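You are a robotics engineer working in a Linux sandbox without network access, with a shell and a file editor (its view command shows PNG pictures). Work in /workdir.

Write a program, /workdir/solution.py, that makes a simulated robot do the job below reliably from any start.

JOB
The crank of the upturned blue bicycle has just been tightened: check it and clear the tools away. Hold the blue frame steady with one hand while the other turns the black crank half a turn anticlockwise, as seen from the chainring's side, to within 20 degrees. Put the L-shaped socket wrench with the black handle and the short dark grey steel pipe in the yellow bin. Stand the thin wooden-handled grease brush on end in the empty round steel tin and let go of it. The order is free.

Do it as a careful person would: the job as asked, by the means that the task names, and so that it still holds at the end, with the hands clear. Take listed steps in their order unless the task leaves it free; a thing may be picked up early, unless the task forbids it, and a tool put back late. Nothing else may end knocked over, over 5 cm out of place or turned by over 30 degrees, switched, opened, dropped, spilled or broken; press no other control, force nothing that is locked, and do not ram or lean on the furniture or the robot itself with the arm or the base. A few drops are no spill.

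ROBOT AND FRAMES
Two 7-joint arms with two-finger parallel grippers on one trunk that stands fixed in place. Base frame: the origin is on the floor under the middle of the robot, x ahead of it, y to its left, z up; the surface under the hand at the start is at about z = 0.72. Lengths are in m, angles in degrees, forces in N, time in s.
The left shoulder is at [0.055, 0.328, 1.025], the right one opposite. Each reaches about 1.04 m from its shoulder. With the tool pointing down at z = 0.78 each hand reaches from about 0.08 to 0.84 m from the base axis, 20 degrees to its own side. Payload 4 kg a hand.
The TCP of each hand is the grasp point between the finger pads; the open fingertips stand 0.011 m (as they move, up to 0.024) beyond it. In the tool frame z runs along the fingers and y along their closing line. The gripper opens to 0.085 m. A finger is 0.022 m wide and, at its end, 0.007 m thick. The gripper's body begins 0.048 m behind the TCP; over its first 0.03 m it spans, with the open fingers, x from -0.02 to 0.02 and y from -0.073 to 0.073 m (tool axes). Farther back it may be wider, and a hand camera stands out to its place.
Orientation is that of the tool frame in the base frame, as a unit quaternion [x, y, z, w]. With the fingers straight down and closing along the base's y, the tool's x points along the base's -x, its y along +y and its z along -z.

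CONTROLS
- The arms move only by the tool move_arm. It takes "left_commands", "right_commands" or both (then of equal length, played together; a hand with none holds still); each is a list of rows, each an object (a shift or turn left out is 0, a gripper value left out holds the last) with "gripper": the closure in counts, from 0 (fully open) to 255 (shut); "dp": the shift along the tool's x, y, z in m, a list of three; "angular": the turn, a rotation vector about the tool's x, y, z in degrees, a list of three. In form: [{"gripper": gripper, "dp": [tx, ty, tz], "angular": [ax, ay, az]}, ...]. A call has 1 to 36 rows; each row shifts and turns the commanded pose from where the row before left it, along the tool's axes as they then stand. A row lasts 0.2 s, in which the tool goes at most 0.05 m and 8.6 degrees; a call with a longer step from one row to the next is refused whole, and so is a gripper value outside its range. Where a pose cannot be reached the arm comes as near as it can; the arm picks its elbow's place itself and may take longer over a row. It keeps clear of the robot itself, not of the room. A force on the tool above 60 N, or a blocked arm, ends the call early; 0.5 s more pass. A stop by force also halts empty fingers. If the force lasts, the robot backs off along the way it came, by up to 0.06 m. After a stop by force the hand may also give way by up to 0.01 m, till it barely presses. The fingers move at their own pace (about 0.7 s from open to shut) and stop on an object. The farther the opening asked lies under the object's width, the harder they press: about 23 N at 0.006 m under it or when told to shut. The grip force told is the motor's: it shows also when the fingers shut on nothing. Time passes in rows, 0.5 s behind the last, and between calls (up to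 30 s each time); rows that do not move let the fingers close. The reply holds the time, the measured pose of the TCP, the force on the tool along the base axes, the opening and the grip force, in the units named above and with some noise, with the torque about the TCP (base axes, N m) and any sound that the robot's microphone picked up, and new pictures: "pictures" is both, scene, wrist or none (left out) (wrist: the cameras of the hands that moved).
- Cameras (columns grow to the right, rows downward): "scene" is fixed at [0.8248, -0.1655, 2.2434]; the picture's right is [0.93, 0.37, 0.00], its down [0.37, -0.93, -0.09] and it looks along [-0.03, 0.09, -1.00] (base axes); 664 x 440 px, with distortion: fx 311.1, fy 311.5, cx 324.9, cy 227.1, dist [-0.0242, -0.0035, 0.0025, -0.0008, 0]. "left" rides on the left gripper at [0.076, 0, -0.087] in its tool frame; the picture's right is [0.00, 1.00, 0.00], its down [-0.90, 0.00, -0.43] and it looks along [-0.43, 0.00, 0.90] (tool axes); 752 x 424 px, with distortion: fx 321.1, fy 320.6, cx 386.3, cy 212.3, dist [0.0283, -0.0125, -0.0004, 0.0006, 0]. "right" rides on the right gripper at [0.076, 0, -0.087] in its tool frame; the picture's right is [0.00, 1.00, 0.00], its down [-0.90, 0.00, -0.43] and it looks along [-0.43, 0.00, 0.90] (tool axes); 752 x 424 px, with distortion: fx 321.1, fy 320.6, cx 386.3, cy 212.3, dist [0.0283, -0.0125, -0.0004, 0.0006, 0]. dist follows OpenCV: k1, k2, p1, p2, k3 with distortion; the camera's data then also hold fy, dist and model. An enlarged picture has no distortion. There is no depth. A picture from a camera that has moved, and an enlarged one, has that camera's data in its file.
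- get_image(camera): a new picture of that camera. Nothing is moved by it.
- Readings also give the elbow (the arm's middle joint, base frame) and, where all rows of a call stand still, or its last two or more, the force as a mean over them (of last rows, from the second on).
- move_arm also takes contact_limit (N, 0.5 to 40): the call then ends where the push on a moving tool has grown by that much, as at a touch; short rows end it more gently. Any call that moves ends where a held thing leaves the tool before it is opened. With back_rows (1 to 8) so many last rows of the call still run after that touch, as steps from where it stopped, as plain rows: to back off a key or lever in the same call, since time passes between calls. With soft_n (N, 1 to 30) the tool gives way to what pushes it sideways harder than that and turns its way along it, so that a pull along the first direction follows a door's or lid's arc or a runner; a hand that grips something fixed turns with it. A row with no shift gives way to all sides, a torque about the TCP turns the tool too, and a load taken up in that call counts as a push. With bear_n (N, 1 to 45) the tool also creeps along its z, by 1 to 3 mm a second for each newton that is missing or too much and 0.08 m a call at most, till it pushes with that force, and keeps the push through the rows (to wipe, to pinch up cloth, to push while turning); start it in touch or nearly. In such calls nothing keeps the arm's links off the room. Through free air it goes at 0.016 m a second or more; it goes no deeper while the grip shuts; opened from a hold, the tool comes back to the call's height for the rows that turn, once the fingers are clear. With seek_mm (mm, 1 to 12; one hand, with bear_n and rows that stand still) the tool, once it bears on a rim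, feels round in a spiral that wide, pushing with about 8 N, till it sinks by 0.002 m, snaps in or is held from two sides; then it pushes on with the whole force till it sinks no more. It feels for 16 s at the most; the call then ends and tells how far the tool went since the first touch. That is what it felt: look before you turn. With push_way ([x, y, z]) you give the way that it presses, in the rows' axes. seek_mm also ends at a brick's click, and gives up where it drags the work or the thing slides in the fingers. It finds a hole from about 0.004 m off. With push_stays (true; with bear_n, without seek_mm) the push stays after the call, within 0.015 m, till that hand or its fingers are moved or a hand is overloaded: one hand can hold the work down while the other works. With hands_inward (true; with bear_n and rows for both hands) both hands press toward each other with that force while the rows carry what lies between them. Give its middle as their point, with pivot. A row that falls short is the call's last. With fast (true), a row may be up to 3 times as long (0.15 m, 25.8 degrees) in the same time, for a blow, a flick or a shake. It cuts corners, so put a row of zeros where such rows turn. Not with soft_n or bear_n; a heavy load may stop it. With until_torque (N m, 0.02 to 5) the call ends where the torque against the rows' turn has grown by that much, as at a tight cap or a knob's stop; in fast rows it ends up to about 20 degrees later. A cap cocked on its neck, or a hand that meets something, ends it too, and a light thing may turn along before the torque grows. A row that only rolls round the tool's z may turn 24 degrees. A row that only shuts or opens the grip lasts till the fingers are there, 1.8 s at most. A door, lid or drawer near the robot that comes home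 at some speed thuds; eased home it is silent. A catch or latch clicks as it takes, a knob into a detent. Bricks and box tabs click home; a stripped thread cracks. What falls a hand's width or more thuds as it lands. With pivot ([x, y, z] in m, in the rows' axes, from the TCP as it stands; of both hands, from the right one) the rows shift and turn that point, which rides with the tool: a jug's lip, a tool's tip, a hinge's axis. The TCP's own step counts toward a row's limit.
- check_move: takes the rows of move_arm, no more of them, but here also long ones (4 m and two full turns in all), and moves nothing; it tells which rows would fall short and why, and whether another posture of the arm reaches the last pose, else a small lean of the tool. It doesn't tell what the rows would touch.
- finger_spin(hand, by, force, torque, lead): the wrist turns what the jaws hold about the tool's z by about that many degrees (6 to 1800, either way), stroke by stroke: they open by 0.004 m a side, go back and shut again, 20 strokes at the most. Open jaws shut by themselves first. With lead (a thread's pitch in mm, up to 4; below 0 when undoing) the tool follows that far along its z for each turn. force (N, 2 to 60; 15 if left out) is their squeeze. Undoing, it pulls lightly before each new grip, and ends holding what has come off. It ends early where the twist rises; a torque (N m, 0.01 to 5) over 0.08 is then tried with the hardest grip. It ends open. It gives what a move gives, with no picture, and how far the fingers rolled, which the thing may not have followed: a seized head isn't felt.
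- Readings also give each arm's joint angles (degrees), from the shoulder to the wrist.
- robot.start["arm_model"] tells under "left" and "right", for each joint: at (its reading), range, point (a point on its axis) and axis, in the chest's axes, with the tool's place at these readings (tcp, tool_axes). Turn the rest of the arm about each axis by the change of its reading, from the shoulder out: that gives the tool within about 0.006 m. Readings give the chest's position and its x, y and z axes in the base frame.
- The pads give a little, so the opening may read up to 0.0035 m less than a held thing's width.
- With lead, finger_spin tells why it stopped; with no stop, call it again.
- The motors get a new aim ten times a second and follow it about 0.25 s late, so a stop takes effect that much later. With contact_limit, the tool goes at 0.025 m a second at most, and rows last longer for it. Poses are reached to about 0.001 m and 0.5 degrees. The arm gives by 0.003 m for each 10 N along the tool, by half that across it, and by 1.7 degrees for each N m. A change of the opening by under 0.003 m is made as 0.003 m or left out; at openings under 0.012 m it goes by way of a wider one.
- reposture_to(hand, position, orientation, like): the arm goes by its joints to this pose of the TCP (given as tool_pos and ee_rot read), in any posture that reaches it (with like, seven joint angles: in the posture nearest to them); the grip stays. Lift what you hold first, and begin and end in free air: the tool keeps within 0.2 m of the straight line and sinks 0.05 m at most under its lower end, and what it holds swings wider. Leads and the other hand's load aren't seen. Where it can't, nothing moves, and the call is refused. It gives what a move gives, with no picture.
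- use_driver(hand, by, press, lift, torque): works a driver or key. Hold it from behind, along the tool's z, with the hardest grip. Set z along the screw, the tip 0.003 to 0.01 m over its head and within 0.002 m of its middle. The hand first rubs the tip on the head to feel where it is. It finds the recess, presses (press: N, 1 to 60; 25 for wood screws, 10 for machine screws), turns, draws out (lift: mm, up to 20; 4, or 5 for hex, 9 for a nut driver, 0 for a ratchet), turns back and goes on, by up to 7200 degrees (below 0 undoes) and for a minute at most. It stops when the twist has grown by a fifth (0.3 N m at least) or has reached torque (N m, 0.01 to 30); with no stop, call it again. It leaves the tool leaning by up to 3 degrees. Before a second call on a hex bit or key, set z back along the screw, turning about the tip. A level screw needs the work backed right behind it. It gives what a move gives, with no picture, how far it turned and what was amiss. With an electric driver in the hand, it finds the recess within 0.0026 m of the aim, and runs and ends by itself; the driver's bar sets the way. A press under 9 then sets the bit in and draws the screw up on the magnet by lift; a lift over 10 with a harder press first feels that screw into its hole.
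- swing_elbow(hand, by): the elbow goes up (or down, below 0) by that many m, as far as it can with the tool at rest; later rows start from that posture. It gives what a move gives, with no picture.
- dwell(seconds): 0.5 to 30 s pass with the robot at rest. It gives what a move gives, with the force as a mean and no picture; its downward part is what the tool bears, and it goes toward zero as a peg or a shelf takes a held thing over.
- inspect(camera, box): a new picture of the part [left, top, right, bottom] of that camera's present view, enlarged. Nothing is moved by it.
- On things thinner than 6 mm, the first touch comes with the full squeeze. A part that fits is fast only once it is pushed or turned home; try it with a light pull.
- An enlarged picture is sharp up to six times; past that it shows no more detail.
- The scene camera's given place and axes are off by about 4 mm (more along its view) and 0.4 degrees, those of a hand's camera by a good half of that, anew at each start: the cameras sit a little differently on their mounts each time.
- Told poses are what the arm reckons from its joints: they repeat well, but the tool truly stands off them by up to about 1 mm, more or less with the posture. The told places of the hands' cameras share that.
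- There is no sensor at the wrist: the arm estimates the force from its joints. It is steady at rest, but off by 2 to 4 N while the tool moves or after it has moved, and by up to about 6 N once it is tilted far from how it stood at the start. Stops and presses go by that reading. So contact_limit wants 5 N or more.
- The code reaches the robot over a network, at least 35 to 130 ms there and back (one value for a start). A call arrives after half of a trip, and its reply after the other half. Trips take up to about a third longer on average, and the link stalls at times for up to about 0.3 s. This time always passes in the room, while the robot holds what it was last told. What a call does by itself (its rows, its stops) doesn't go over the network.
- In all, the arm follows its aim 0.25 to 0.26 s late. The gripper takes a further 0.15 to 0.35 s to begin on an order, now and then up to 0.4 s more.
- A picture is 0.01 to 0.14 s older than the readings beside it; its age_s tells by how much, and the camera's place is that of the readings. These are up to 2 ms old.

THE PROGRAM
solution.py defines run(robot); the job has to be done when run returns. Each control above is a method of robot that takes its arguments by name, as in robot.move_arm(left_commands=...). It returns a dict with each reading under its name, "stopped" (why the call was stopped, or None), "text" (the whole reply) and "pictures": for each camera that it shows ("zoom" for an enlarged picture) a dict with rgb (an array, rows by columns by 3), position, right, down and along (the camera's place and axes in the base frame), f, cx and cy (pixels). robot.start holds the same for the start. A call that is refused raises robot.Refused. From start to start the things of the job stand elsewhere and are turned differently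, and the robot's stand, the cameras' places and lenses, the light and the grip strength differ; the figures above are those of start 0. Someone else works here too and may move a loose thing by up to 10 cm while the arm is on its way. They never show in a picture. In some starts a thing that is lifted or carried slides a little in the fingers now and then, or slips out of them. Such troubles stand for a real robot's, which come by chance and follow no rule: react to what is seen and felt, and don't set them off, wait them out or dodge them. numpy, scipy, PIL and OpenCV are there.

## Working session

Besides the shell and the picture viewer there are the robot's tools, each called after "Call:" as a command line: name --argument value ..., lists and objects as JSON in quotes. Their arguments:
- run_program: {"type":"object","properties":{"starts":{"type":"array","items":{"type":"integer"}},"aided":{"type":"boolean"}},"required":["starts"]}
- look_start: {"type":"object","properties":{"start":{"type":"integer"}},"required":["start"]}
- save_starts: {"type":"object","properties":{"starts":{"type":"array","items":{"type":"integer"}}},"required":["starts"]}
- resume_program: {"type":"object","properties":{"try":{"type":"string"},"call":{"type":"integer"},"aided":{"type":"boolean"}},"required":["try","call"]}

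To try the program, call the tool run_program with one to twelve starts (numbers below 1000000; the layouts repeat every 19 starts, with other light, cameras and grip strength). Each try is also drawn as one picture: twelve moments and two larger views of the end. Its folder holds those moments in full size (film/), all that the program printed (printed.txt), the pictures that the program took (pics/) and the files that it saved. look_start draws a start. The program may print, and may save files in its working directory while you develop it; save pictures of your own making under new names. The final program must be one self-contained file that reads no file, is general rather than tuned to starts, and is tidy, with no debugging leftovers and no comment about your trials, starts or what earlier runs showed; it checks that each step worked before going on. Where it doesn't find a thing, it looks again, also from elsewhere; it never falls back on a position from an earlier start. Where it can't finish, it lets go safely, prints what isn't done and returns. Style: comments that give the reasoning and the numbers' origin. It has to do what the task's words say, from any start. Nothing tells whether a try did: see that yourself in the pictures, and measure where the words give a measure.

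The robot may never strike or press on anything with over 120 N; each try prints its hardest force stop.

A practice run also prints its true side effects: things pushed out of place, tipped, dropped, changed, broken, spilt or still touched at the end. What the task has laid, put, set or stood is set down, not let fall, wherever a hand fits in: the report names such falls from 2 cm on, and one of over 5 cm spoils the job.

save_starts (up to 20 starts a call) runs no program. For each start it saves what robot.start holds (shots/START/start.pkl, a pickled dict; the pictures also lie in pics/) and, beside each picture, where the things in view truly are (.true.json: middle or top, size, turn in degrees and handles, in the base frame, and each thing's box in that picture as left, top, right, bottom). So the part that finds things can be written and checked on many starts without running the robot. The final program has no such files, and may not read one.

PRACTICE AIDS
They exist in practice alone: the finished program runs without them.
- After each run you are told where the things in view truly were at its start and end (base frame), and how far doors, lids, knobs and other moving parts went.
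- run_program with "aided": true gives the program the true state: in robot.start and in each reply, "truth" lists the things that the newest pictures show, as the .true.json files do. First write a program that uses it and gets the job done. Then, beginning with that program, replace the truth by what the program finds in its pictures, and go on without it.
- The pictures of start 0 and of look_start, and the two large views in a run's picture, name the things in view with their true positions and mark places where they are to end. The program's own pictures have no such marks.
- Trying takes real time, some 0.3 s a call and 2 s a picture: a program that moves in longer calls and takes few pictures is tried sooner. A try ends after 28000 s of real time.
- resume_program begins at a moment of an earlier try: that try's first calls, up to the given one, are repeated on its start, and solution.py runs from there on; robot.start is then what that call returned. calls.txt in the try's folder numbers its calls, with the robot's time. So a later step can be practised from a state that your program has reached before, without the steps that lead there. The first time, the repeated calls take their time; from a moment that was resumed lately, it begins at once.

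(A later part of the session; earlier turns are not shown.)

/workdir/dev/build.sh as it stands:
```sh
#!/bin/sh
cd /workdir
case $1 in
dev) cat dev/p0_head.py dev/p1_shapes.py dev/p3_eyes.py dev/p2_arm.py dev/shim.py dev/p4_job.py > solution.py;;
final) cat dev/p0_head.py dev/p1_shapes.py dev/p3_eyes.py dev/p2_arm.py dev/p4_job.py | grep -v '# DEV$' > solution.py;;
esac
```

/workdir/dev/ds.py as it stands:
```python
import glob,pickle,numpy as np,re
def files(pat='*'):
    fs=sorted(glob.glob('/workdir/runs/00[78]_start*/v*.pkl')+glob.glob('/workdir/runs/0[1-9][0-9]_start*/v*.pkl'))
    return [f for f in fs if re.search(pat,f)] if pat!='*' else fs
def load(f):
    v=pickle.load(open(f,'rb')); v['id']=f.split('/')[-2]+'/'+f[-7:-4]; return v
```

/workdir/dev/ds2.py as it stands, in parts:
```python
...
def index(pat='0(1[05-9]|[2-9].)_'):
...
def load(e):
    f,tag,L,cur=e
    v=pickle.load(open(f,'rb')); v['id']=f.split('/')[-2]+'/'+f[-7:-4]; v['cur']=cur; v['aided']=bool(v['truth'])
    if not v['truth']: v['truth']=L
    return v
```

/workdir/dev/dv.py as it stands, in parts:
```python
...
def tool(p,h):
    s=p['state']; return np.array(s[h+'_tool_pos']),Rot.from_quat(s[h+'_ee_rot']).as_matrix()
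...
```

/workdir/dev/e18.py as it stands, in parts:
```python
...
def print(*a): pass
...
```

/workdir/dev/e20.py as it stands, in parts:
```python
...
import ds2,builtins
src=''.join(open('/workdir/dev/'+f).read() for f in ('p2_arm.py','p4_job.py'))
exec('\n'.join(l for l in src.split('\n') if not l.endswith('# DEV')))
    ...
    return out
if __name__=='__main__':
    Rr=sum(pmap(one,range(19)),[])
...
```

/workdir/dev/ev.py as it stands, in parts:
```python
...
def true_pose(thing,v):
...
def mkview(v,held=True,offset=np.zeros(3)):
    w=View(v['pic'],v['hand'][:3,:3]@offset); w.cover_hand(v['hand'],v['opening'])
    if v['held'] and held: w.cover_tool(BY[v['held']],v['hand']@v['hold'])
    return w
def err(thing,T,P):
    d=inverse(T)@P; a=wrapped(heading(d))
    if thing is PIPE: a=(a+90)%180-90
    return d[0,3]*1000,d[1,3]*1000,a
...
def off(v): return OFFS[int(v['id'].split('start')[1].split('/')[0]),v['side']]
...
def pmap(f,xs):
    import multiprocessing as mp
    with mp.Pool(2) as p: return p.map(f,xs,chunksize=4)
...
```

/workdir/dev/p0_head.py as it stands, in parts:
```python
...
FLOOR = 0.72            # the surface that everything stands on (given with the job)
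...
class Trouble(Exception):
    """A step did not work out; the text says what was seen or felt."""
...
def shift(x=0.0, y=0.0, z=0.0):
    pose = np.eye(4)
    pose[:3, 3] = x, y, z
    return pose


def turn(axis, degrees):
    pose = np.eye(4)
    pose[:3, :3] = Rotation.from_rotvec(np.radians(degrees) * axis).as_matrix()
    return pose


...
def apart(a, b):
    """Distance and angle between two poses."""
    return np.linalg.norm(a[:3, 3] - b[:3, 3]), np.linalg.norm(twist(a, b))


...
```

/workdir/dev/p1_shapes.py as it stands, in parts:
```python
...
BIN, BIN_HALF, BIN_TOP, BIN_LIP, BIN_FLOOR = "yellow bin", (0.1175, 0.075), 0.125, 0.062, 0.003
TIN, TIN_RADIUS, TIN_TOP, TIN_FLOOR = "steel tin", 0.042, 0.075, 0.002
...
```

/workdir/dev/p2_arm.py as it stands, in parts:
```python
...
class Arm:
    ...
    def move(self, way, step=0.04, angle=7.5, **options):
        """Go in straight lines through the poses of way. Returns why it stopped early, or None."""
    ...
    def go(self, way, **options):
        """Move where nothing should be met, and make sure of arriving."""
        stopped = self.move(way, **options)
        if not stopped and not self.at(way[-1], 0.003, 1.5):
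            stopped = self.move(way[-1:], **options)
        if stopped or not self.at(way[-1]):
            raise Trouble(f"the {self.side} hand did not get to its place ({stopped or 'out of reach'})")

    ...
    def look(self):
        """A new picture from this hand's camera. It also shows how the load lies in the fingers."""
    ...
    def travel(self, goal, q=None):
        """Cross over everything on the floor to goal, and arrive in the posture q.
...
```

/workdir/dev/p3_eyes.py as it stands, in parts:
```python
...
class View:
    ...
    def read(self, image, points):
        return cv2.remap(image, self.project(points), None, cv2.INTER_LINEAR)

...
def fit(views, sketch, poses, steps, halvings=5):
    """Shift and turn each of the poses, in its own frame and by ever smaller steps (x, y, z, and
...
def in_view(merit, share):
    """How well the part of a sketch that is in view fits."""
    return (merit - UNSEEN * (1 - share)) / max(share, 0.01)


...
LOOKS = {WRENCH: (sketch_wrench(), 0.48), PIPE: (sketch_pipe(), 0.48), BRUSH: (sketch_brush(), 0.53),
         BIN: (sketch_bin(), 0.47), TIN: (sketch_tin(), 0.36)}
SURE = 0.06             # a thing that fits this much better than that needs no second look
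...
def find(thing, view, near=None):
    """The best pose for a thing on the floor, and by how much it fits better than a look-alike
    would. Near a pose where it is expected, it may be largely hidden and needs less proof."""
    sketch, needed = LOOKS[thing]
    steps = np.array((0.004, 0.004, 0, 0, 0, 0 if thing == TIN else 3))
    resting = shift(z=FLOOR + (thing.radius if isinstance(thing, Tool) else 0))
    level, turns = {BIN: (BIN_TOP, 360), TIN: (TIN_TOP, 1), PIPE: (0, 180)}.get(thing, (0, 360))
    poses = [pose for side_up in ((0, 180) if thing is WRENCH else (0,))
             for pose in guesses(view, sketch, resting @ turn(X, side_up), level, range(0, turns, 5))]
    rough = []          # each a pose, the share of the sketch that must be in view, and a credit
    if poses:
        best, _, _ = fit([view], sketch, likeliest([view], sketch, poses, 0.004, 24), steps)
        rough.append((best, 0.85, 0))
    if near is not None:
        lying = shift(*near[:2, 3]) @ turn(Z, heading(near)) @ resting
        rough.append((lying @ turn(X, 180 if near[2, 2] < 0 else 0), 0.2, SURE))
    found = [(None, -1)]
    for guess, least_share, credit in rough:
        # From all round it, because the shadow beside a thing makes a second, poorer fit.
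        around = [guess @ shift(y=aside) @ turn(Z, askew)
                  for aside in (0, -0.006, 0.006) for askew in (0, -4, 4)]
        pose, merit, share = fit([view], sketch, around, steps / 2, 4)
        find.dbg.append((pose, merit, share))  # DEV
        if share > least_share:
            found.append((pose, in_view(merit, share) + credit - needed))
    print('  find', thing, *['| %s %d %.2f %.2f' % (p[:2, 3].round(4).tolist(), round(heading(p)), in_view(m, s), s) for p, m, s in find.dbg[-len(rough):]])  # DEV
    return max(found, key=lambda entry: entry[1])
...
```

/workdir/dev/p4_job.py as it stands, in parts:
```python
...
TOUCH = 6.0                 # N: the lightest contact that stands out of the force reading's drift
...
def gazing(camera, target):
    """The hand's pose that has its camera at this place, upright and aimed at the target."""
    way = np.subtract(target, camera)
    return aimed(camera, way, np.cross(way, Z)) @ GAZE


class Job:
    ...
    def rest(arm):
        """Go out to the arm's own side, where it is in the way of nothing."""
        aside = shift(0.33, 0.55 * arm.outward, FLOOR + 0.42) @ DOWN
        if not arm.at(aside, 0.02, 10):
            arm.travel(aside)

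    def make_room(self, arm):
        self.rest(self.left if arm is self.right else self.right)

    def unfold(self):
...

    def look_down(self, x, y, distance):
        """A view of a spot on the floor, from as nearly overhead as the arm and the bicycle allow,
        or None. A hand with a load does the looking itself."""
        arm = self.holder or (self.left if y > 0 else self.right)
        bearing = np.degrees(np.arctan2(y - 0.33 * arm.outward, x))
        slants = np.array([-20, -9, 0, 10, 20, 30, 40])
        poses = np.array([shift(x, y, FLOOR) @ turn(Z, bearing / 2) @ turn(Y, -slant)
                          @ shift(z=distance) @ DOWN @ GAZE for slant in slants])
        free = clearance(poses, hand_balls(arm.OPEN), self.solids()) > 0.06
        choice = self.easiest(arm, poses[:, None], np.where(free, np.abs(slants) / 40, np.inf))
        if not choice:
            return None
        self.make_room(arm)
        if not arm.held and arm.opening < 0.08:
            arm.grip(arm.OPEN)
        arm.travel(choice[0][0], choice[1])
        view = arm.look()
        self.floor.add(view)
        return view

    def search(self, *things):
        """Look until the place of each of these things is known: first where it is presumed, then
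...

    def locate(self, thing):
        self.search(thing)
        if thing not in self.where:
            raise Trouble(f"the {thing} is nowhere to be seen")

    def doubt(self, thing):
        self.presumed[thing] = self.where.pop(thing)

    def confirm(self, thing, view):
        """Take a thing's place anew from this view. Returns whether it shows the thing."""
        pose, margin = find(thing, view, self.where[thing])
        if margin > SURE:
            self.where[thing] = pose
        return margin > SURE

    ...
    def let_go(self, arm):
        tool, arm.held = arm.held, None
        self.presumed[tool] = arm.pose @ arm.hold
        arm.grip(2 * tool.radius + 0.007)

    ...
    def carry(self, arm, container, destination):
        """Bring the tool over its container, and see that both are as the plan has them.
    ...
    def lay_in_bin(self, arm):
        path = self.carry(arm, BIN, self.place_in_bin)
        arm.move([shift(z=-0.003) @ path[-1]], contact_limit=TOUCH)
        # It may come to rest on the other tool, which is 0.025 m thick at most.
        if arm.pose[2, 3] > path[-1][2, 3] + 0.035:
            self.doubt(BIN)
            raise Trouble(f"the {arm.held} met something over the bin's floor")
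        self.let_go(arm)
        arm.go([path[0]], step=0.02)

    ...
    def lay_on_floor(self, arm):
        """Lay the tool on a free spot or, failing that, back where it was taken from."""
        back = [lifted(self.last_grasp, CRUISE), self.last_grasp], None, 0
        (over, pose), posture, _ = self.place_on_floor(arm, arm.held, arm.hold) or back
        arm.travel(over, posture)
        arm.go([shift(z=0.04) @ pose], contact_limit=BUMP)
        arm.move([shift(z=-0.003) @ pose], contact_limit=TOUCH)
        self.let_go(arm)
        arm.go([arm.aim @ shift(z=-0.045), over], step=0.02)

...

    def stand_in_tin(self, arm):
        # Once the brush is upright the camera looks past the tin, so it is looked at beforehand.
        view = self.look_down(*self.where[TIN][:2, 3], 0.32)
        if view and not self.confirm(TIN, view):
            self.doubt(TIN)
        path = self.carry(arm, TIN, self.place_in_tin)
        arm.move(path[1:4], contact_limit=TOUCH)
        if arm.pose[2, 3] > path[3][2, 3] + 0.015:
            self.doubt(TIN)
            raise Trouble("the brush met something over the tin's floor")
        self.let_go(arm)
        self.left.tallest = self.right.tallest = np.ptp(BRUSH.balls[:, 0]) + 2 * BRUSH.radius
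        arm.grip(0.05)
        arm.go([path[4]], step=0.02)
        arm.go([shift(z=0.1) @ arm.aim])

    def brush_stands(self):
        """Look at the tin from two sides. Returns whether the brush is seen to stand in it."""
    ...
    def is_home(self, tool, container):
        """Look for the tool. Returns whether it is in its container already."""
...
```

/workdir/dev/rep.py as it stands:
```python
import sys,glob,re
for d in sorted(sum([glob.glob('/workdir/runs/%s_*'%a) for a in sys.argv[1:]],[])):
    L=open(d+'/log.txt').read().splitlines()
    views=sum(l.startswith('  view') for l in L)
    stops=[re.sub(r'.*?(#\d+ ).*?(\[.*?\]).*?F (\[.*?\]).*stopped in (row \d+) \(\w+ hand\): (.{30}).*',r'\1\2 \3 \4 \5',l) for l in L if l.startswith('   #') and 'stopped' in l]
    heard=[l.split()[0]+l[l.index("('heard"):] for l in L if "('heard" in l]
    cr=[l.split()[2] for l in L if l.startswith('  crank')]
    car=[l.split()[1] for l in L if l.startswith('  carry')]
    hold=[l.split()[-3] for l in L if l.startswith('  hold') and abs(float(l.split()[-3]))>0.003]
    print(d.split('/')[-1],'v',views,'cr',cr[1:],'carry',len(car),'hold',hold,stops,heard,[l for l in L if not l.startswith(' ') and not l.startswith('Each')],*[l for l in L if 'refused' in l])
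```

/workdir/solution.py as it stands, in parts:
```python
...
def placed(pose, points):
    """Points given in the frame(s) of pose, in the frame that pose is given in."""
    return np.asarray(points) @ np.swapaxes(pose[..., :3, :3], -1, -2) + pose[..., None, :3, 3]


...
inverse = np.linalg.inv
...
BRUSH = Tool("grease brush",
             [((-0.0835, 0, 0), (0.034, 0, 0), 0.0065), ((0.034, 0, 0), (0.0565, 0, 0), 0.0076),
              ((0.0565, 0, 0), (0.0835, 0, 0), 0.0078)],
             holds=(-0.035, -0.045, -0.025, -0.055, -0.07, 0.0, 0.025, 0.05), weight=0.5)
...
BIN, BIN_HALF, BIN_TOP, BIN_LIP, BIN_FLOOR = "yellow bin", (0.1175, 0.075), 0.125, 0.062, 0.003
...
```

```bash
cd /workdir/dev; cat ev.py; cat > e21.py <<'E'
from ev import *
import pickle
find.__globals__['print']=lambda *a:None
old=shift(0.4464,0.1638,FLOOR)@turn(Z,-156); new=shift(0.394,0.178,FLOOR)@turn(Z,-155)
for n in (14,15,16,17,18,19,20):
    v=pickle.load(open('/workdir/runs/021_start88/v%03d.pkl'%n,'rb'))
    w=mkview(v,True,v['offset']); sk=LOOKS[BIN][0]
    r=[]
    for g in (old,new):
        p,m,s=fit([w],sk,[g],np.array((0.002,0.002,0,0,0,1.5)),4); r.append((p[:2,3].round(3).tolist(),round(float(in_view(m,s)),2),round(float(s),2)))
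    print(n,r)
E
python3 e21.py
```

```text
import sys,time,pickle
exec(''.join(open('/workdir/dev/'+f).read() for f in ('p0_head.py','p1_shapes.py','p3_eyes.py')))
import ds
from dv import save
cv2.setNumThreads(1)
NAMES={WRENCH:'socket wrench',PIPE:'steel pipe',BRUSH:'grease brush',BIN:'spares bin',TIN:'open tin'}
BY={v:k for k,v in NAMES.items()}
def true_pose(thing,v):
    t=v['truth'].get(NAMES[thing])
    if not t: return None
    def P(z): return shift(*t['centre'][:2],z)@turn(Z,t['yaw'])
    if isinstance(thing,Tool) and t['foot_top_z'][1]>0.7205+2*thing.radius+0.002: return 'up'
    if thing is WRENCH: return P(FLOOR+WRENCH.radius)@turn(Z,180)@shift(0,-0.0345)
    if thing is PIPE: return P(FLOOR+PIPE.radius)
    if thing is BRUSH: return P(FLOOR+0.0065)
    if thing==BIN: return P(FLOOR)@turn(Z,-90)
    return shift(*t['centre'][:2],FLOOR)
def mkview(v,held=True,offset=np.zeros(3)):
    w=View(v['pic'],v['hand'][:3,:3]@offset); w.cover_hand(v['hand'],v['opening'])
    if v['held'] and held: w.cover_tool(BY[v['held']],v['hand']@v['hold'])
    return w
def err(thing,T,P):
    d=inverse(T)@P; a=wrapped(heading(d))
    if thing is PIPE: a=(a+90)%180-90
    return d[0,3]*1000,d[1,3]*1000,a
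def draw(w,sketch,P,im=None,col=(0,255,0)):
    if im is None: im=(w.picture['rgb']*(0.5+0.5*w.free[...,None])).astype(np.uint8)
    u=w.project(sketch.spots(P[None],w.eye))[0,::2]
    for (x,y),k in zip(u,sketch.kinds):
        if k[0] and abs(x)<2000 and abs(y)<2000: cv2.circle(im,(int(round(x)),int(round(y))),1,col,-1)
    return im
OFFS=pickle.load(open('/workdir/dev/offs.pkl','rb'))
def off(v): return OFFS[int(v['id'].split('start')[1].split('/')[0]),v['side']]
def cview(v,held=True): return mkview(v,held,off(v))
def pmap(f,xs):
    import multiprocessing as mp
    with mp.Pool(2) as p: return p.map(f,xs,chunksize=4)
def true_bike(v):
    for n in (3,4,1,2,6):
        u=ds.load('/workdir/runs/'+v['id'][:-3]+'v%03d.pkl'%n)
        if 'crank' in u['truth']: return shift(*u['truth']['crank']['pivot'])@turn(Z,-80)
def true_angle(v): return 26+v['truth']['crank']['now']
SKETCHES={k:v[0] for k,v in LOOKS.items()}
def sc_of(m,sh): return (m-UNSEEN*(1-sh))/max(sh,0.01)
14 [([0.446, 0.164], 0.49, 0.39), ([0.394, 0.178], 0.01, 0.32)]
15 [([0.447, 0.163], 0.47, 0.41), ([0.394, 0.178], 0.01, 0.32)]
16 [([0.449, 0.165], 0.52, 0.86), ([0.395, 0.175], -0.05, 0.83)]
17 [([0.448, 0.161], 0.64, 0.24), ([0.394, 0.178], 0.31, 0.19)]
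18 [([0.446, 0.164], 0.01, 0.03), ([0.394, 0.178], 0.26, 0.03)]
19 [([0.446, 0.164], 0.05, 0.03), ([0.394, 0.178], 0.13, 0.02)]
20 [([0.448, 0.165], -0.04, 0.32), ([0.395, 0.177], 0.58, 0.31)]
```

```bash
cd /workdir/dev; cat > e22.py <<'E'
from ev import *
import ds2
print_=print
find.__globals__['print']=lambda *a:None
def one(e):
    v=ds2.load(e); T=true_pose(BIN,v); o=v.get('offset'); w=mkview(v,True,o if o is not None and np.any(o) else off(v))
    if '021_start88' in v['id'] or '020_start88' in v['id']: return None
    find.dbg=[]; find(BIN,w,None)
    if not find.dbg: return None
    P,m,sh=find.dbg[0]; e=err(BIN,T,P); ok=np.hypot(e[0],e[1])<14 and abs(e[2])<6
    return v['id'],v['tag'],float(in_view(m,sh)),float(sh),bool(ok),np.round(e,1),bool(v['held'])
if __name__=='__main__':
    E=[e for e in ds2.index('0(1[7-9]|[2-9].)_') if e[1].startswith(('look_down','carry'))]
    print_(len(E))
    R=[r for r in pmap(one,E) if r]; pickle.dump(R,open('/tmp/e22.pkl','wb'))
    for lo,hi in ((0.3,0.4),(0.4,0.5),(0.5,0.6),(0.6,0.7),(0.7,0.85),(0.85,1.1)):
        g=[r for r in R if lo<=r[3]<hi]
        T=[r for r in g if r[4]]; F=sorted([r for r in g if not r[4]],key=lambda r:-r[2])
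        print_(lo,hi,'true',len(T),np.percentile([r[2] for r in T] or [0],[0,10,50]).round(2),'err',np.abs([r[5] for r in T] or [[0,0,0]]).max(0),'false',len(F),[(r[0],r[1][:9],round(r[2],2),r[5].tolist()) for r in F[:3]])
E
time python3 e22.py
```

```text
573
0.3 0.4 true 26 [0.59 0.66 0.77] err [12.5  3.3  0.6] false 63 [('019_start28/014', 'carry<lay', 0.89, [1.6, 0.1, 179.8]), ('019_start41/014', 'carry<lay', 0.85, [7.6, -0.3, 179.9]), ('019_start28/013', 'carry<lay', 0.84, [1.6, 0.3, 179.9])]
0.4 0.5 true 6 [0.59 0.6  0.65] err [5.9 5.1 1.2] false 37 [('018_start18/013', 'carry<lay', 0.79, [-5.4, 1.5, -180.0]), ('018_start16/013', 'carry<lay', 0.77, [-5.3, -1.3, 179.8]), ('020_start76/036', 'carry<_c', 0.77, [-2.9, 1.0, -179.8])]
0.5 0.6 true 11 [0.64 0.68 0.72] err [6.8 4.7 0.9] false 28 [('018_start15/019', 'carry<lay', 0.77, [20.4, -1.5, 179.6]), ('020_start81/031', 'carry<_c', 0.74, [-16.4, 1.3, -0.5]), ('017_start8/025', 'carry<lay', 0.71, [15.4, -0.5, 179.8])]
0.6 0.7 true 17 [0.4  0.51 0.67] err [5.7 4.8 1. ] false 7 [('020_start67/015', 'look_down', 0.69, [-5.2, -4.1, -179.6]), ('017_start6/030', 'look_down', 0.55, [14.3, 3.6, 0.2]), ('017_start4/008', 'look_down', 0.49, [34.3, 48.2, -0.4])]
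0.7 0.85 true 19 [0.64 0.64 0.7 ] err [5.  5.  0.4] false 0 []
0.85 1.1 true 112 [0.51 0.67 0.74] err [5.5 5.2 0.8] false 0 []
real	2m55.212s
user	5m16.562s
sys	0m15.123s
```

```bash
cd /workdir; grep -n "yellow bin" runs/020_start88/log.txt | cut -c1-150; for d in runs/01[789]_* runs/02*; do echo "$d: $(grep -v '^ ' $d/log.txt | grep -v injected | cut -c16-90 | tr '\n' ';')"; done; cat runs/021_start88/printed.txt | tail -20
```

```text
54:  find yellow bin | [0.4493, 0.1652] -156 0.61 1.00
98:  find yellow bin | [0.5428, 0.2068] -155 0.53 0.42 | [0.447, 0.1642] -156 0.43 0.40
103:  find yellow bin | [0.4364, 0.1602] 24 0.52 0.46 | [0.4482, 0.1659] -156 0.49 0.52
108:  find yellow bin | [0.5444, 0.2078] -155 0.53 0.45 | [0.4468, 0.164] -156 0.51 0.43
147:  find yellow bin | [0.3477, 0.1194] 24 0.60 0.41 | [0.4468, 0.1632] -156 0.56 0.33
184:  find yellow bin | [0.4008, 0.2464] 25 0.44 0.34 | [0.4447, 0.1634] -156 0.47 0.32
222:  find yellow bin | [0.5563, 0.2602] -90 0.45 0.24 | [0.4455, 0.1635] -156 0.32 0.26
227:  find yellow bin | [0.4472, 0.1654] -156 0.52 0.58 | [0.4473, 0.1653] -156 0.52 0.58
232:  find yellow bin | [0.4059, 0.2082] 24 0.43 0.39 | [0.4477, 0.1646] -155 0.28 0.26
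runs/017_start10: en to be done.;
runs/017_start2: en to be done.;
runs/017_start3: en to be done.;
runs/017_start4: en to be done.;
runs/017_start5: en to be done.;
runs/017_start6: the grease brush is no longer where it was.;en to be done.;
runs/017_start7: en to be done.;
runs/017_start8: en to be done.;
runs/017_start9: the grease brush is no longer where it was.;en to be done.;
runs/018_start11: en to be done.;
runs/018_start12: en to be done.;
runs/018_start13: en to be done.;
runs/018_start14: en to be done.;
runs/018_start15: en to be done.;
runs/018_start16: en to be done.;
runs/018_start17: the fingers met 0.000 m, which is not the grease brush.;en to be done.;
runs/018_start18: the grease brush is no longer where it was.;en to be done.;
runs/019_start28: en to be done.;
runs/019_start34: the grease brush is no longer where it was.;the grease brush left the fingers.;en to be done.;
runs/019_start36: en to be done.;
runs/019_start38: en to be done.;
runs/019_start41: the grease brush lies 0.009 m and 179 degrees off the plan.;the grease brush lies 0.056 m and 179 degrees off the plan.;en to be done.;
runs/019_start48: en to be done.;
runs/019_start54: the grease brush is no longer where it was.;en to be done.;
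runs/019_start61: en to be done.;
runs/020_start67: the grease brush left the fingers.;the grease brush left the fingers.;en to be done.;
runs/020_start76: the fingers met something beside the socket wrench.;the fingers met something beside the socket wrench.;the fingers met something beside the socket wrench.;en to be done.;
runs/020_start81: the socket wrench does not stay lined up with the yellow bin.;en to be done.;
runs/020_start88: the grease brush left the fingers.;the grease brush left the fingers.;the right hand did not get to its place (stopped in row 3 (right hand): the;the right hand did not get to its place (stopped in row 3 (right hand): the;the right hand did not get to its place (stopped in row 3 (right hand): the;the right hand did not get to its place (stopped in row 3 (right hand): the;the right hand did not get to its place (stopped in row 3 (right hand): the;the right hand did not get to its place (stopped in row 3 (right hand): the;the right hand did not get to its place (stopped in row 3 (right hand): the;the right hand did not get to its place (stopped in row 3 (right hand): the;ing the brush in the tin.;
runs/020_start95: en to be done.;
runs/021_start67: the grease brush left the fingers.;en to be done.;
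runs/021_start76: en to be done.;
runs/021_start81: en to be done.;
runs/021_start88: the grease brush left the fingers.;en to be done.;
Looking again: injected.
Looking again: injected.
Looking again: the grease brush left the fingers.
Looking again: injected.
Each step is seen to be done.
```

```bash
cd /workdir; for r in 018_start12 018_start15 019_start28 019_start48; do grep "view" runs/$r/log.txt | tail -6 | tr '\n' ';'; echo; done; tail -42 runs/018_start12/log.txt | cut -c1-170
```

```text
  view 24 watch<take cpu 25;  view 25 take<clear_away cpu 26;  view 26 look_down<stand_in_tin cpu 26;  view 27 carry<stand_in_tin cpu 26;  view 28 look_down<<genexpr> cpu 26;  view 29 look_down<<genexpr> cpu 26;
  view 22 watch<take cpu 26;  view 23 take<clear_away cpu 26;  view 24 look_down<stand_in_tin cpu 26;  view 25 carry<stand_in_tin cpu 27;  view 26 look_down<<genexpr> cpu 27;  view 27 look_down<<genexpr> cpu 27;
  view 24 watch<take cpu 26;  view 25 take<clear_away cpu 27;  view 26 look_down<stand_in_tin cpu 27;  view 27 carry<stand_in_tin cpu 27;  view 28 look_down<<genexpr> cpu 28;  view 29 look_down<<genexpr> cpu 28;
  view 22 watch<take cpu 25;  view 23 take<clear_away cpu 25;  view 24 look_down<stand_in_tin cpu 25;  view 25 carry<stand_in_tin cpu 26;  view 26 look_down<<genexpr> cpu 26;  view 27 look_down<<genexpr> cpu 26;
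  view 24 watch<take cpu 25
  find grease brush | [0.3879, -0.0627] -64 0.72 1.00 | [0.3879, -0.0629] -64 0.72 1.00
   #125 t=289 move r n=1 [0.3672, -0.0209, 0.7914] q 55 40 6 104 8 41 59 F [-1.3, 0.3, -1.9] o 0.0249 0.0 
   #126 t=291 move r n=2 cl [0.3711, -0.0291, 0.7466] q 54 45 6 105 9 35 58 F [-0.2, 0.1, -0.5] o 0.0249 0.0 
   #127 t=292 move r n=1 [0.3715, -0.0284, 0.7469] q 54 45 6 105 9 35 58 F [-0.4, -1.5, -1.3] o 0.0127 30.8 
   #128 t=294 move r n=4 [0.3706, -0.0278, 0.7873] q 54 40 5 104 9 40 59 F [-0.6, 0.5, -3.4] o 0.0127 30.6 
  view 25 take<clear_away cpu 26
  hold grease brush 0.0 0.62 0.62
   #130 t=295 move r n=4 [0.3631, -0.0118, 0.905] q 56 29 5 96 8 59 60 F [0.0, 0.2, -3.7] o 0.0127 30.7 
   #131 t=296 move r n=2 [0.3635, -0.0131, 0.9636] q 55 25 4 91 8 69 61 F [-2.0, -1.5, -3.9] o 0.0127 30.1 
   #132 t=300 move r n=16 [0.5394, -0.0893, 0.9629] q 49 27 30 93 -13 49 -5 F [-1.1, 0.4, -2.5] o 0.0127 30.2 
   #133 t=301 move r n=1 [0.5392, -0.0892, 0.9363] q 49 28 29 95 -14 45 -4 F [-0.7, -0.5, -1.2] o 0.0127 31.0 
  view 26 look_down<stand_in_tin cpu 26
  hold grease brush 0.001 0.67 0.56
  find steel tin | [0.586, -0.0818] 0 0.72 0.83 | [0.586, -0.0818] 0 0.72 0.83
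   #135 t=302 move r n=3 [0.5385, -0.0893, 1.0157] q 50 24 30 87 -10 58 -7 F [-0.3, 0.4, -3.0] o 0.0127 30.9 
   #136 t=307 move r n=19 [0.5862, -0.082, 1.0155] q -13 45 -13 88 -66 74 129 F [-2.2, -1.9, -4.1] o 0.0127 30.6 
   #137 t=310 repo r n=0 [0.5862, -0.0809, 1.0154] q -37 65 -67 86 -19 48 98 F [-1.5, -0.1, -2.5] o 0.0127 30.8 
   #138 t=311 move r n=2 [0.5855, -0.0811, 0.9574] q -37 70 -65 88 -17 45 103 F [-1.4, -1.7, -5.1] o 0.0127 30.8 
  view 27 carry<stand_in_tin cpu 26
  hold grease brush 0.0 0.65 0.65
  carry 0.0 0.0
   #140 t=317 move r n=5 cl [0.5863, -0.0612, 0.8471] q -34 82 -62 87 -13 39 110 F [-3.1, -1.2, -5.0] o 0.0127 31.2 
   #141 t=318 move r n=1 [0.5862, -0.0611, 0.8471] q -34 82 -62 87 -13 39 110 F [-3.1, -1.0, -4.9] o 0.0196 0.0 
   #142 t=319 move r n=1 [0.5862, -0.0612, 0.8471] q -34 82 -62 87 -13 39 110 F [-3.0, -1.1, -5.0] o 0.0496 0.1 
   #143 t=321 move r n=5 [0.5859, -0.1366, 0.8737] q -41 79 -62 86 -12 48 109 F [-2.4, -2.0, -3.7] o 0.0496 0.0 
   #144 t=322 move r n=3 [0.5867, -0.137, 0.9743] q -42 69 -66 85 -15 52 102 F [-2.0, -1.3, -2.5] o 0.0496 0.1 
   #145 t=323 move r n=1 [0.5868, -0.137, 0.9926] q -42 67 -67 85 -16 54 100 F [-1.1, -1.1, -4.2] o 0.0496 0.0 
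   #146 t=326 repo r n=0 [0.4575, -0.3436, 1.067] q -46 23 -37 86 -14 84 69 F [-0.6, 0.3, -1.7] o 0.0496 0.0 
   #147 t=328 repo r n=0 [0.3302, -0.5499, 1.1403] q -40 5 -1 84 0 91 40 F [-2.4, -0.6, -3.5] o 0.0496 0.0 
   #148 t=331 repo l n=0 [0.433, 0.3235, 1.1033] q -2 4 -6 93 4 77 1 F [-0.8, 1.0, -1.8] o 0.0851 0.1 
   #149 t=333 repo l n=0 [0.5365, 0.0978, 1.0661] q 29 20 1 80 4 66 -18 F [1.8, 0.8, -2.1] o 0.0851 0.0 
  view 28 look_down<<genexpr> cpu 26
  find steel tin | [0.5885, -0.0793] 0 0.52 1.00 | [0.5885, -0.0793] 0 0.52 1.00
   #151 t=335 repo l n=0 [0.433, 0.3241, 1.1034] q 3 3 0 93 3 77 1 F [1.4, 0.8, -1.7] o 0.0851 0.1 
   #152 t=338 repo l n=0 [0.3294, 0.5501, 1.1404] q -38 4 1 84 0 91 39 F [1.2, -1.1, -0.8] o 0.0851 0.1 
   #153 t=339 move r n=1 [0.3302, -0.5499, 1.1403] q -40 5 -1 84 0 91 40 F [-1.8, 0.4, -1.3] o 0.0847 0.1 
   #154 t=342 repo r n=0 [0.5354, -0.2543, 1.0662] q 12 13 3 90 1 62 -6 F [-1.7, -0.2, -2.6] o 0.0847 0.0 
  view 29 look_down<<genexpr> cpu 26
  find steel tin | [0.5858, -0.0818] 0 0.44 1.00 | [0.5863, -0.0815] 0 0.44 1.00
   #156 t=346 repo r n=0 [0.3297, -0.5503, 1.14] q -34 4 7 85 0 91 40 F [-1.1, 0.2, -1.7] o 0.0847 0.1 
Each step is seen to be done.
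```

```bash
cd /workdir; python3 - <<'E'
import pickle,cv2,numpy as np
ims=[]
for r,n in (('018_start12',27),('018_start15',25),('019_start28',27),('019_start48',25)):
    d=pickle.load(open(f'runs/{r}/v{n:03d}.pkl','rb')); ims.append(np.ascontiguousarray(d['pic']['rgb'][...,::-1]))
cv2.imwrite('v/show.png',np.vstack([np.hstack(ims[:2]),np.hstack(ims[2:])]))
E
```

```text
(no output)
```

View /workdir/v/show.png

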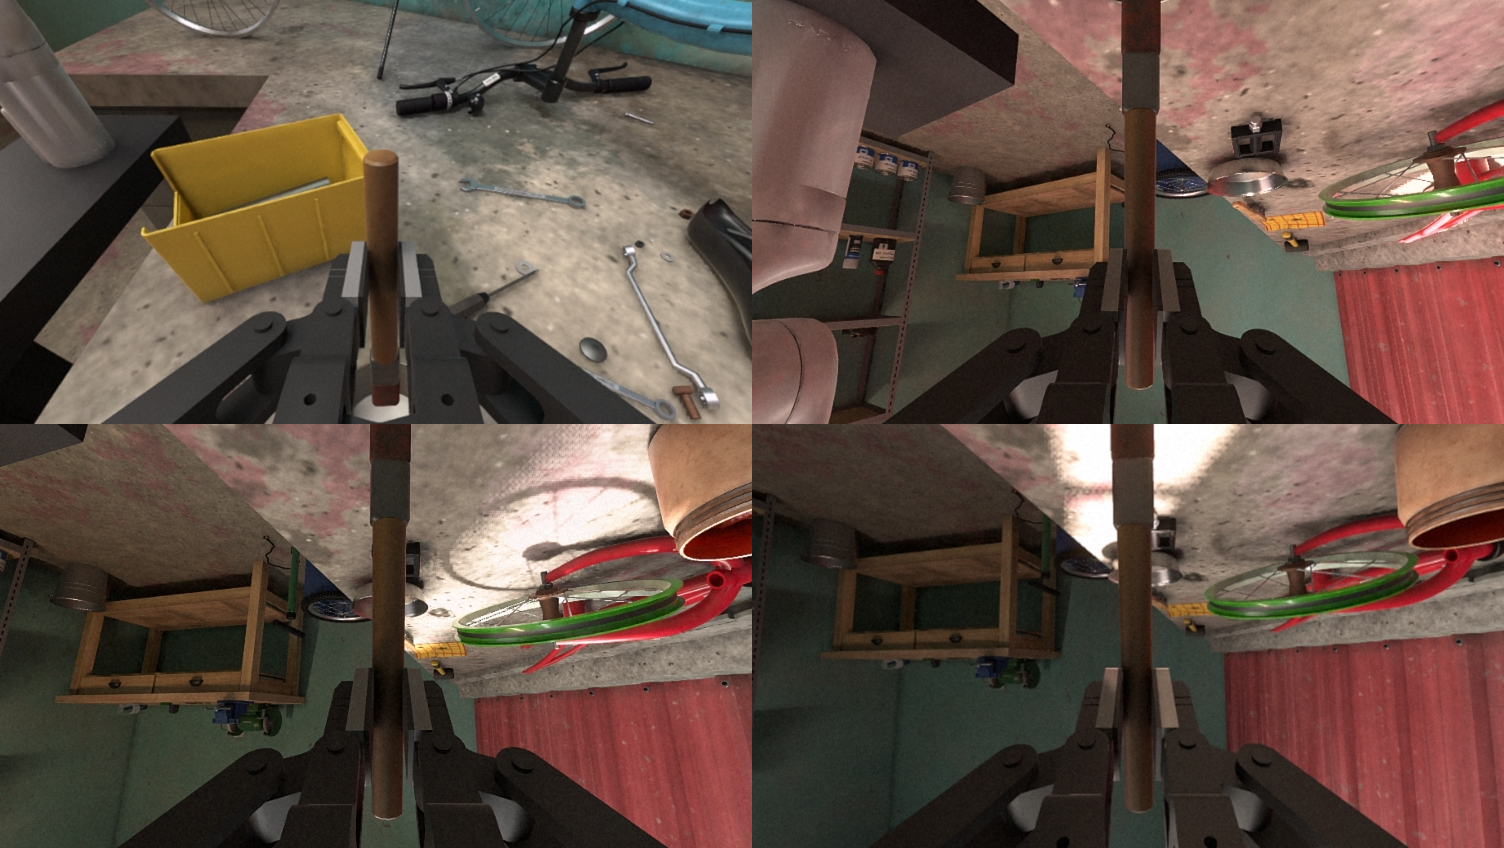

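```bash
cd /workdir/dev; for f in p0_head p1_shapes p2_arm p3_eyes p4_job; do cp $f.py ${f}_v4.py; done
python3 - <<'E'
def rep(f,a,b):
    s=open(f).read(); assert s.count(a)==1,(f,a,s.count(a)); open(f,'w').write(s.replace(a,b))
rep('p3_eyes.py',"""        rough.append((best, 0.85, 0))
""","""        # The fingers often hide some of the big bin; 0.7 of it still tells its front from its back.
        rough.append((best, 0.7 if thing == BIN else 0.85, 0))
""")
rep('p4_job.py',"""    def make_room(self, arm):
        self.rest(self.left if arm is self.right else self.right)
""","""    def other(self, arm):
        return self.left if arm is self.right else self.right
""")
s=open('p4_job.py').read().replace("self.make_room(arm)","self.rest(self.other(arm))"); open('p4_job.py','w').write(s)
rep('p4_job.py',"""        arm.move([shift(z=-0.003) @ path[-1]], contact_limit=TOUCH)
        # It may come to rest on the other tool, which is 0.025 m thick at most.
        if arm.pose[2, 3] > path[-1][2, 3] + 0.035:
            self.doubt(BIN)
            raise""","""        arm.move([shift(z=-0.003) @ path[-1]], contact_limit=TOUCH)
        self.doubt(BIN)             # so that the outcome is judged by where the bin stands by then
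        # It may come to rest on the other tool, which is 0.025 m thick at most.
        if arm.pose[2, 3] > path[-1][2, 3] + 0.035:
            raise""")
rep('p4_job.py',"""    def stand_in_tin(self, arm):
        # Once the brush is upright the camera looks past the tin, so it is looked at beforehand.
        view = self.look_down(*self.where[TIN][:2, 3], 0.32)
        if view and not self.confirm(TIN, view):
            self.doubt(TIN)
        path = self.carry(arm, TIN, self.place_in_tin)
        arm.move(path[1:4], contact_limit=TOUCH)
        if arm.pose[2, 3] > path[3][2, 3] + 0.015:
            self.doubt(TIN)
            raise Trouble("the brush met something over the tin's floor")
        self.let_go(arm)
""","""    def tin_has_stayed(self, arm):
        \"\"\"Look with this hand, from high on its own side, whether the tin is where it was.\"\"\"
        tin = self.where[TIN]
        arm.travel(gazing((0.4, 0.33 * arm.outward, FLOOR + 0.55), tin[:3, 3]))
        pose, margin = find(TIN, arm.look(), tin)
        print('  stayed', round(margin, 2), pose is not None and round(apart(pose, tin)[0], 4))  # DEV
        return margin > SURE and apart(pose, tin)[0] < 0.015    # the brush has that much room

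    def stand_in_tin(self, arm):
        # Once the brush is upright the hand's camera looks past the tin. So it looks beforehand,
        # and the other hand looks before the brush is let go. If that one does not see the tin,
        # it is sought from above once more; if it is still there, it was only hidden.
        for again in (False, True):
            before = self.where[TIN]
            view = self.look_down(*before[:2, 3], 0.32)
            if view and not self.confirm(TIN, view):
                self.doubt(TIN)
            path = self.carry(arm, TIN, self.place_in_tin)
            arm.move(path[1:4], contact_limit=TOUCH)
            if arm.pose[2, 3] > path[3][2, 3] + 0.015:
                self.doubt(TIN)
                raise Trouble("the brush met something over the tin's floor")
            if again or self.tin_has_stayed(self.other(arm)):
                break
            arm.go(path[2::-1], step=0.02)
        self.let_go(arm)
""")
rep('p4_job.py',"""            before = self.where[TIN]
            view = self.look_down(*before[:2, 3], 0.32)
""","""            view = self.look_down(*self.where[TIN][:2, 3], 0.32)
""")
E
grep -n "def is_home" -A32 p4_job.py
```

```text
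564:    def is_home(self, tool, container):
565-        """Look for the tool. Returns whether it is in its container already."""
566-        if tool is BRUSH:
567-            # It can be in the tin only if it left the hand over or near the rim.
568-            last, tin = self.presumed.get(BRUSH), self.where[TIN]
569-            if last is not None and last[2, 3] > FLOOR + 0.05 and apart(last, tin)[0] < 0.25:
570-                if self.brush_stands():
571-                    return True
572-            self.locate(BRUSH)
573-            return False
574-        self.locate(tool)
575-        inside = placed(inverse(self.where[container]) @ self.where[tool], tool.balls[:, :3])
576-        return (np.abs(inside[:, :2]) < BIN_HALF).all()
577-
578-    def clear_away(self, tool, container):
579-        """Look for the tool and put it in its container. Returns whether it was there already."""
580-        destination, deliver = ((self.place_in_bin, self.lay_in_bin) if container == BIN
581-                                else (self.place_in_tin, self.stand_in_tin))
582-        self.locate(container)
583-        if self.is_home(tool, container):
584-            return True
585-        if not (plan := self.plan_take(tool, destination)):
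586-            # No hand gets it from here to there: it is laid down where both reach it.
587-            plan, deliver = self.plan_take(tool, self.place_on_floor), self.lay_on_floor
588-        if not plan:
589-            self.doubt(tool)
590-            self.misses.clear()
591-            raise Trouble(f"no hand can take the {tool} where it lies")
592-        self.take(tool, *plan)
593-        deliver(plan[0])
594-        return False
595-
596-    def recover(self):
```

```bash
cd /workdir/dev; python3 - <<'E'
def rep(f,a,b):
    s=open(f).read(); assert s.count(a)==1,(f,a,s.count(a)); open(f,'w').write(s.replace(a,b))
rep('p4_job.py',"""    def locate(self, thing):
        self.search(thing)
        if thing not in self.where:
            raise Trouble(f"the {thing} is nowhere to be seen")
""","""    def locate(self, *things):
        self.search(*things)
        for thing in things:
            if thing not in self.where:
                raise Trouble(f"the {thing} is nowhere to be seen")
""")
rep('p4_job.py',"""    def is_home(self, tool, container):
        \"\"\"Look for the tool. Returns whether it is in its container already.\"\"\"
        if tool is BRUSH:
            # It can be in the tin only if it left the hand over or near the rim.
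            last, tin = self.presumed.get(BRUSH), self.where[TIN]
            if last is not None and last[2, 3] > FLOOR + 0.05 and apart(last, tin)[0] < 0.25:
                if self.brush_stands():
                    return True
            self.locate(BRUSH)
            return False
        self.locate(tool)
        inside = placed(inverse(self.where[container]) @ self.where[tool], tool.balls[:, :3])
        return (np.abs(inside[:, :2]) < BIN_HALF).all()
""","""    def is_home(self, tool, container):
        \"\"\"Look for the tool and its container. Returns whether the one is in the other.\"\"\"
        if container == BIN:
            self.locate(tool, BIN)
            inside = placed(inverse(self.where[BIN]) @ self.where[tool], tool.balls[:, :3])
            return (np.abs(inside[:, :2]) < BIN_HALF).all()
        self.locate(TIN)
        # It can be in the tin only if it left the hand over or near the rim.
        last = self.presumed.get(tool)
        if last is not None and last[2, 3] > FLOOR + 0.05 and apart(last, self.where[TIN])[0] < 0.25:
            if self.brush_stands():
                return True
        self.locate(tool)
        return False
""")
rep('p4_job.py',"""        self.locate(container)
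        if self.is_home(tool, container):""","""        if self.is_home(tool, container):""")
rep('p4_job.py',"""        \"\"\"Lay the tool on a free spot or, failing that, back where it was taken from.\"\"\"
""","""        \"\"\"Lay the tool on a free spot or, failing that, back where it was taken from.\"\"\"
        self.search(BIN, TIN)       # one of them may be in doubt
""")
E
sed -i "s/^    car=\[/    st=[' '.join(l.split()[1:]) for l in L if l.startswith('  stayed')]\n    car=[/; s/'hold',hold,stops/'hold',hold,'tin',st,stops/" rep.py; sh build.sh dev; cd ..; python3 -c "import ast;ast.parse(open('solution.py').read())"; grep -c inject solution.py
```

```text
0
```

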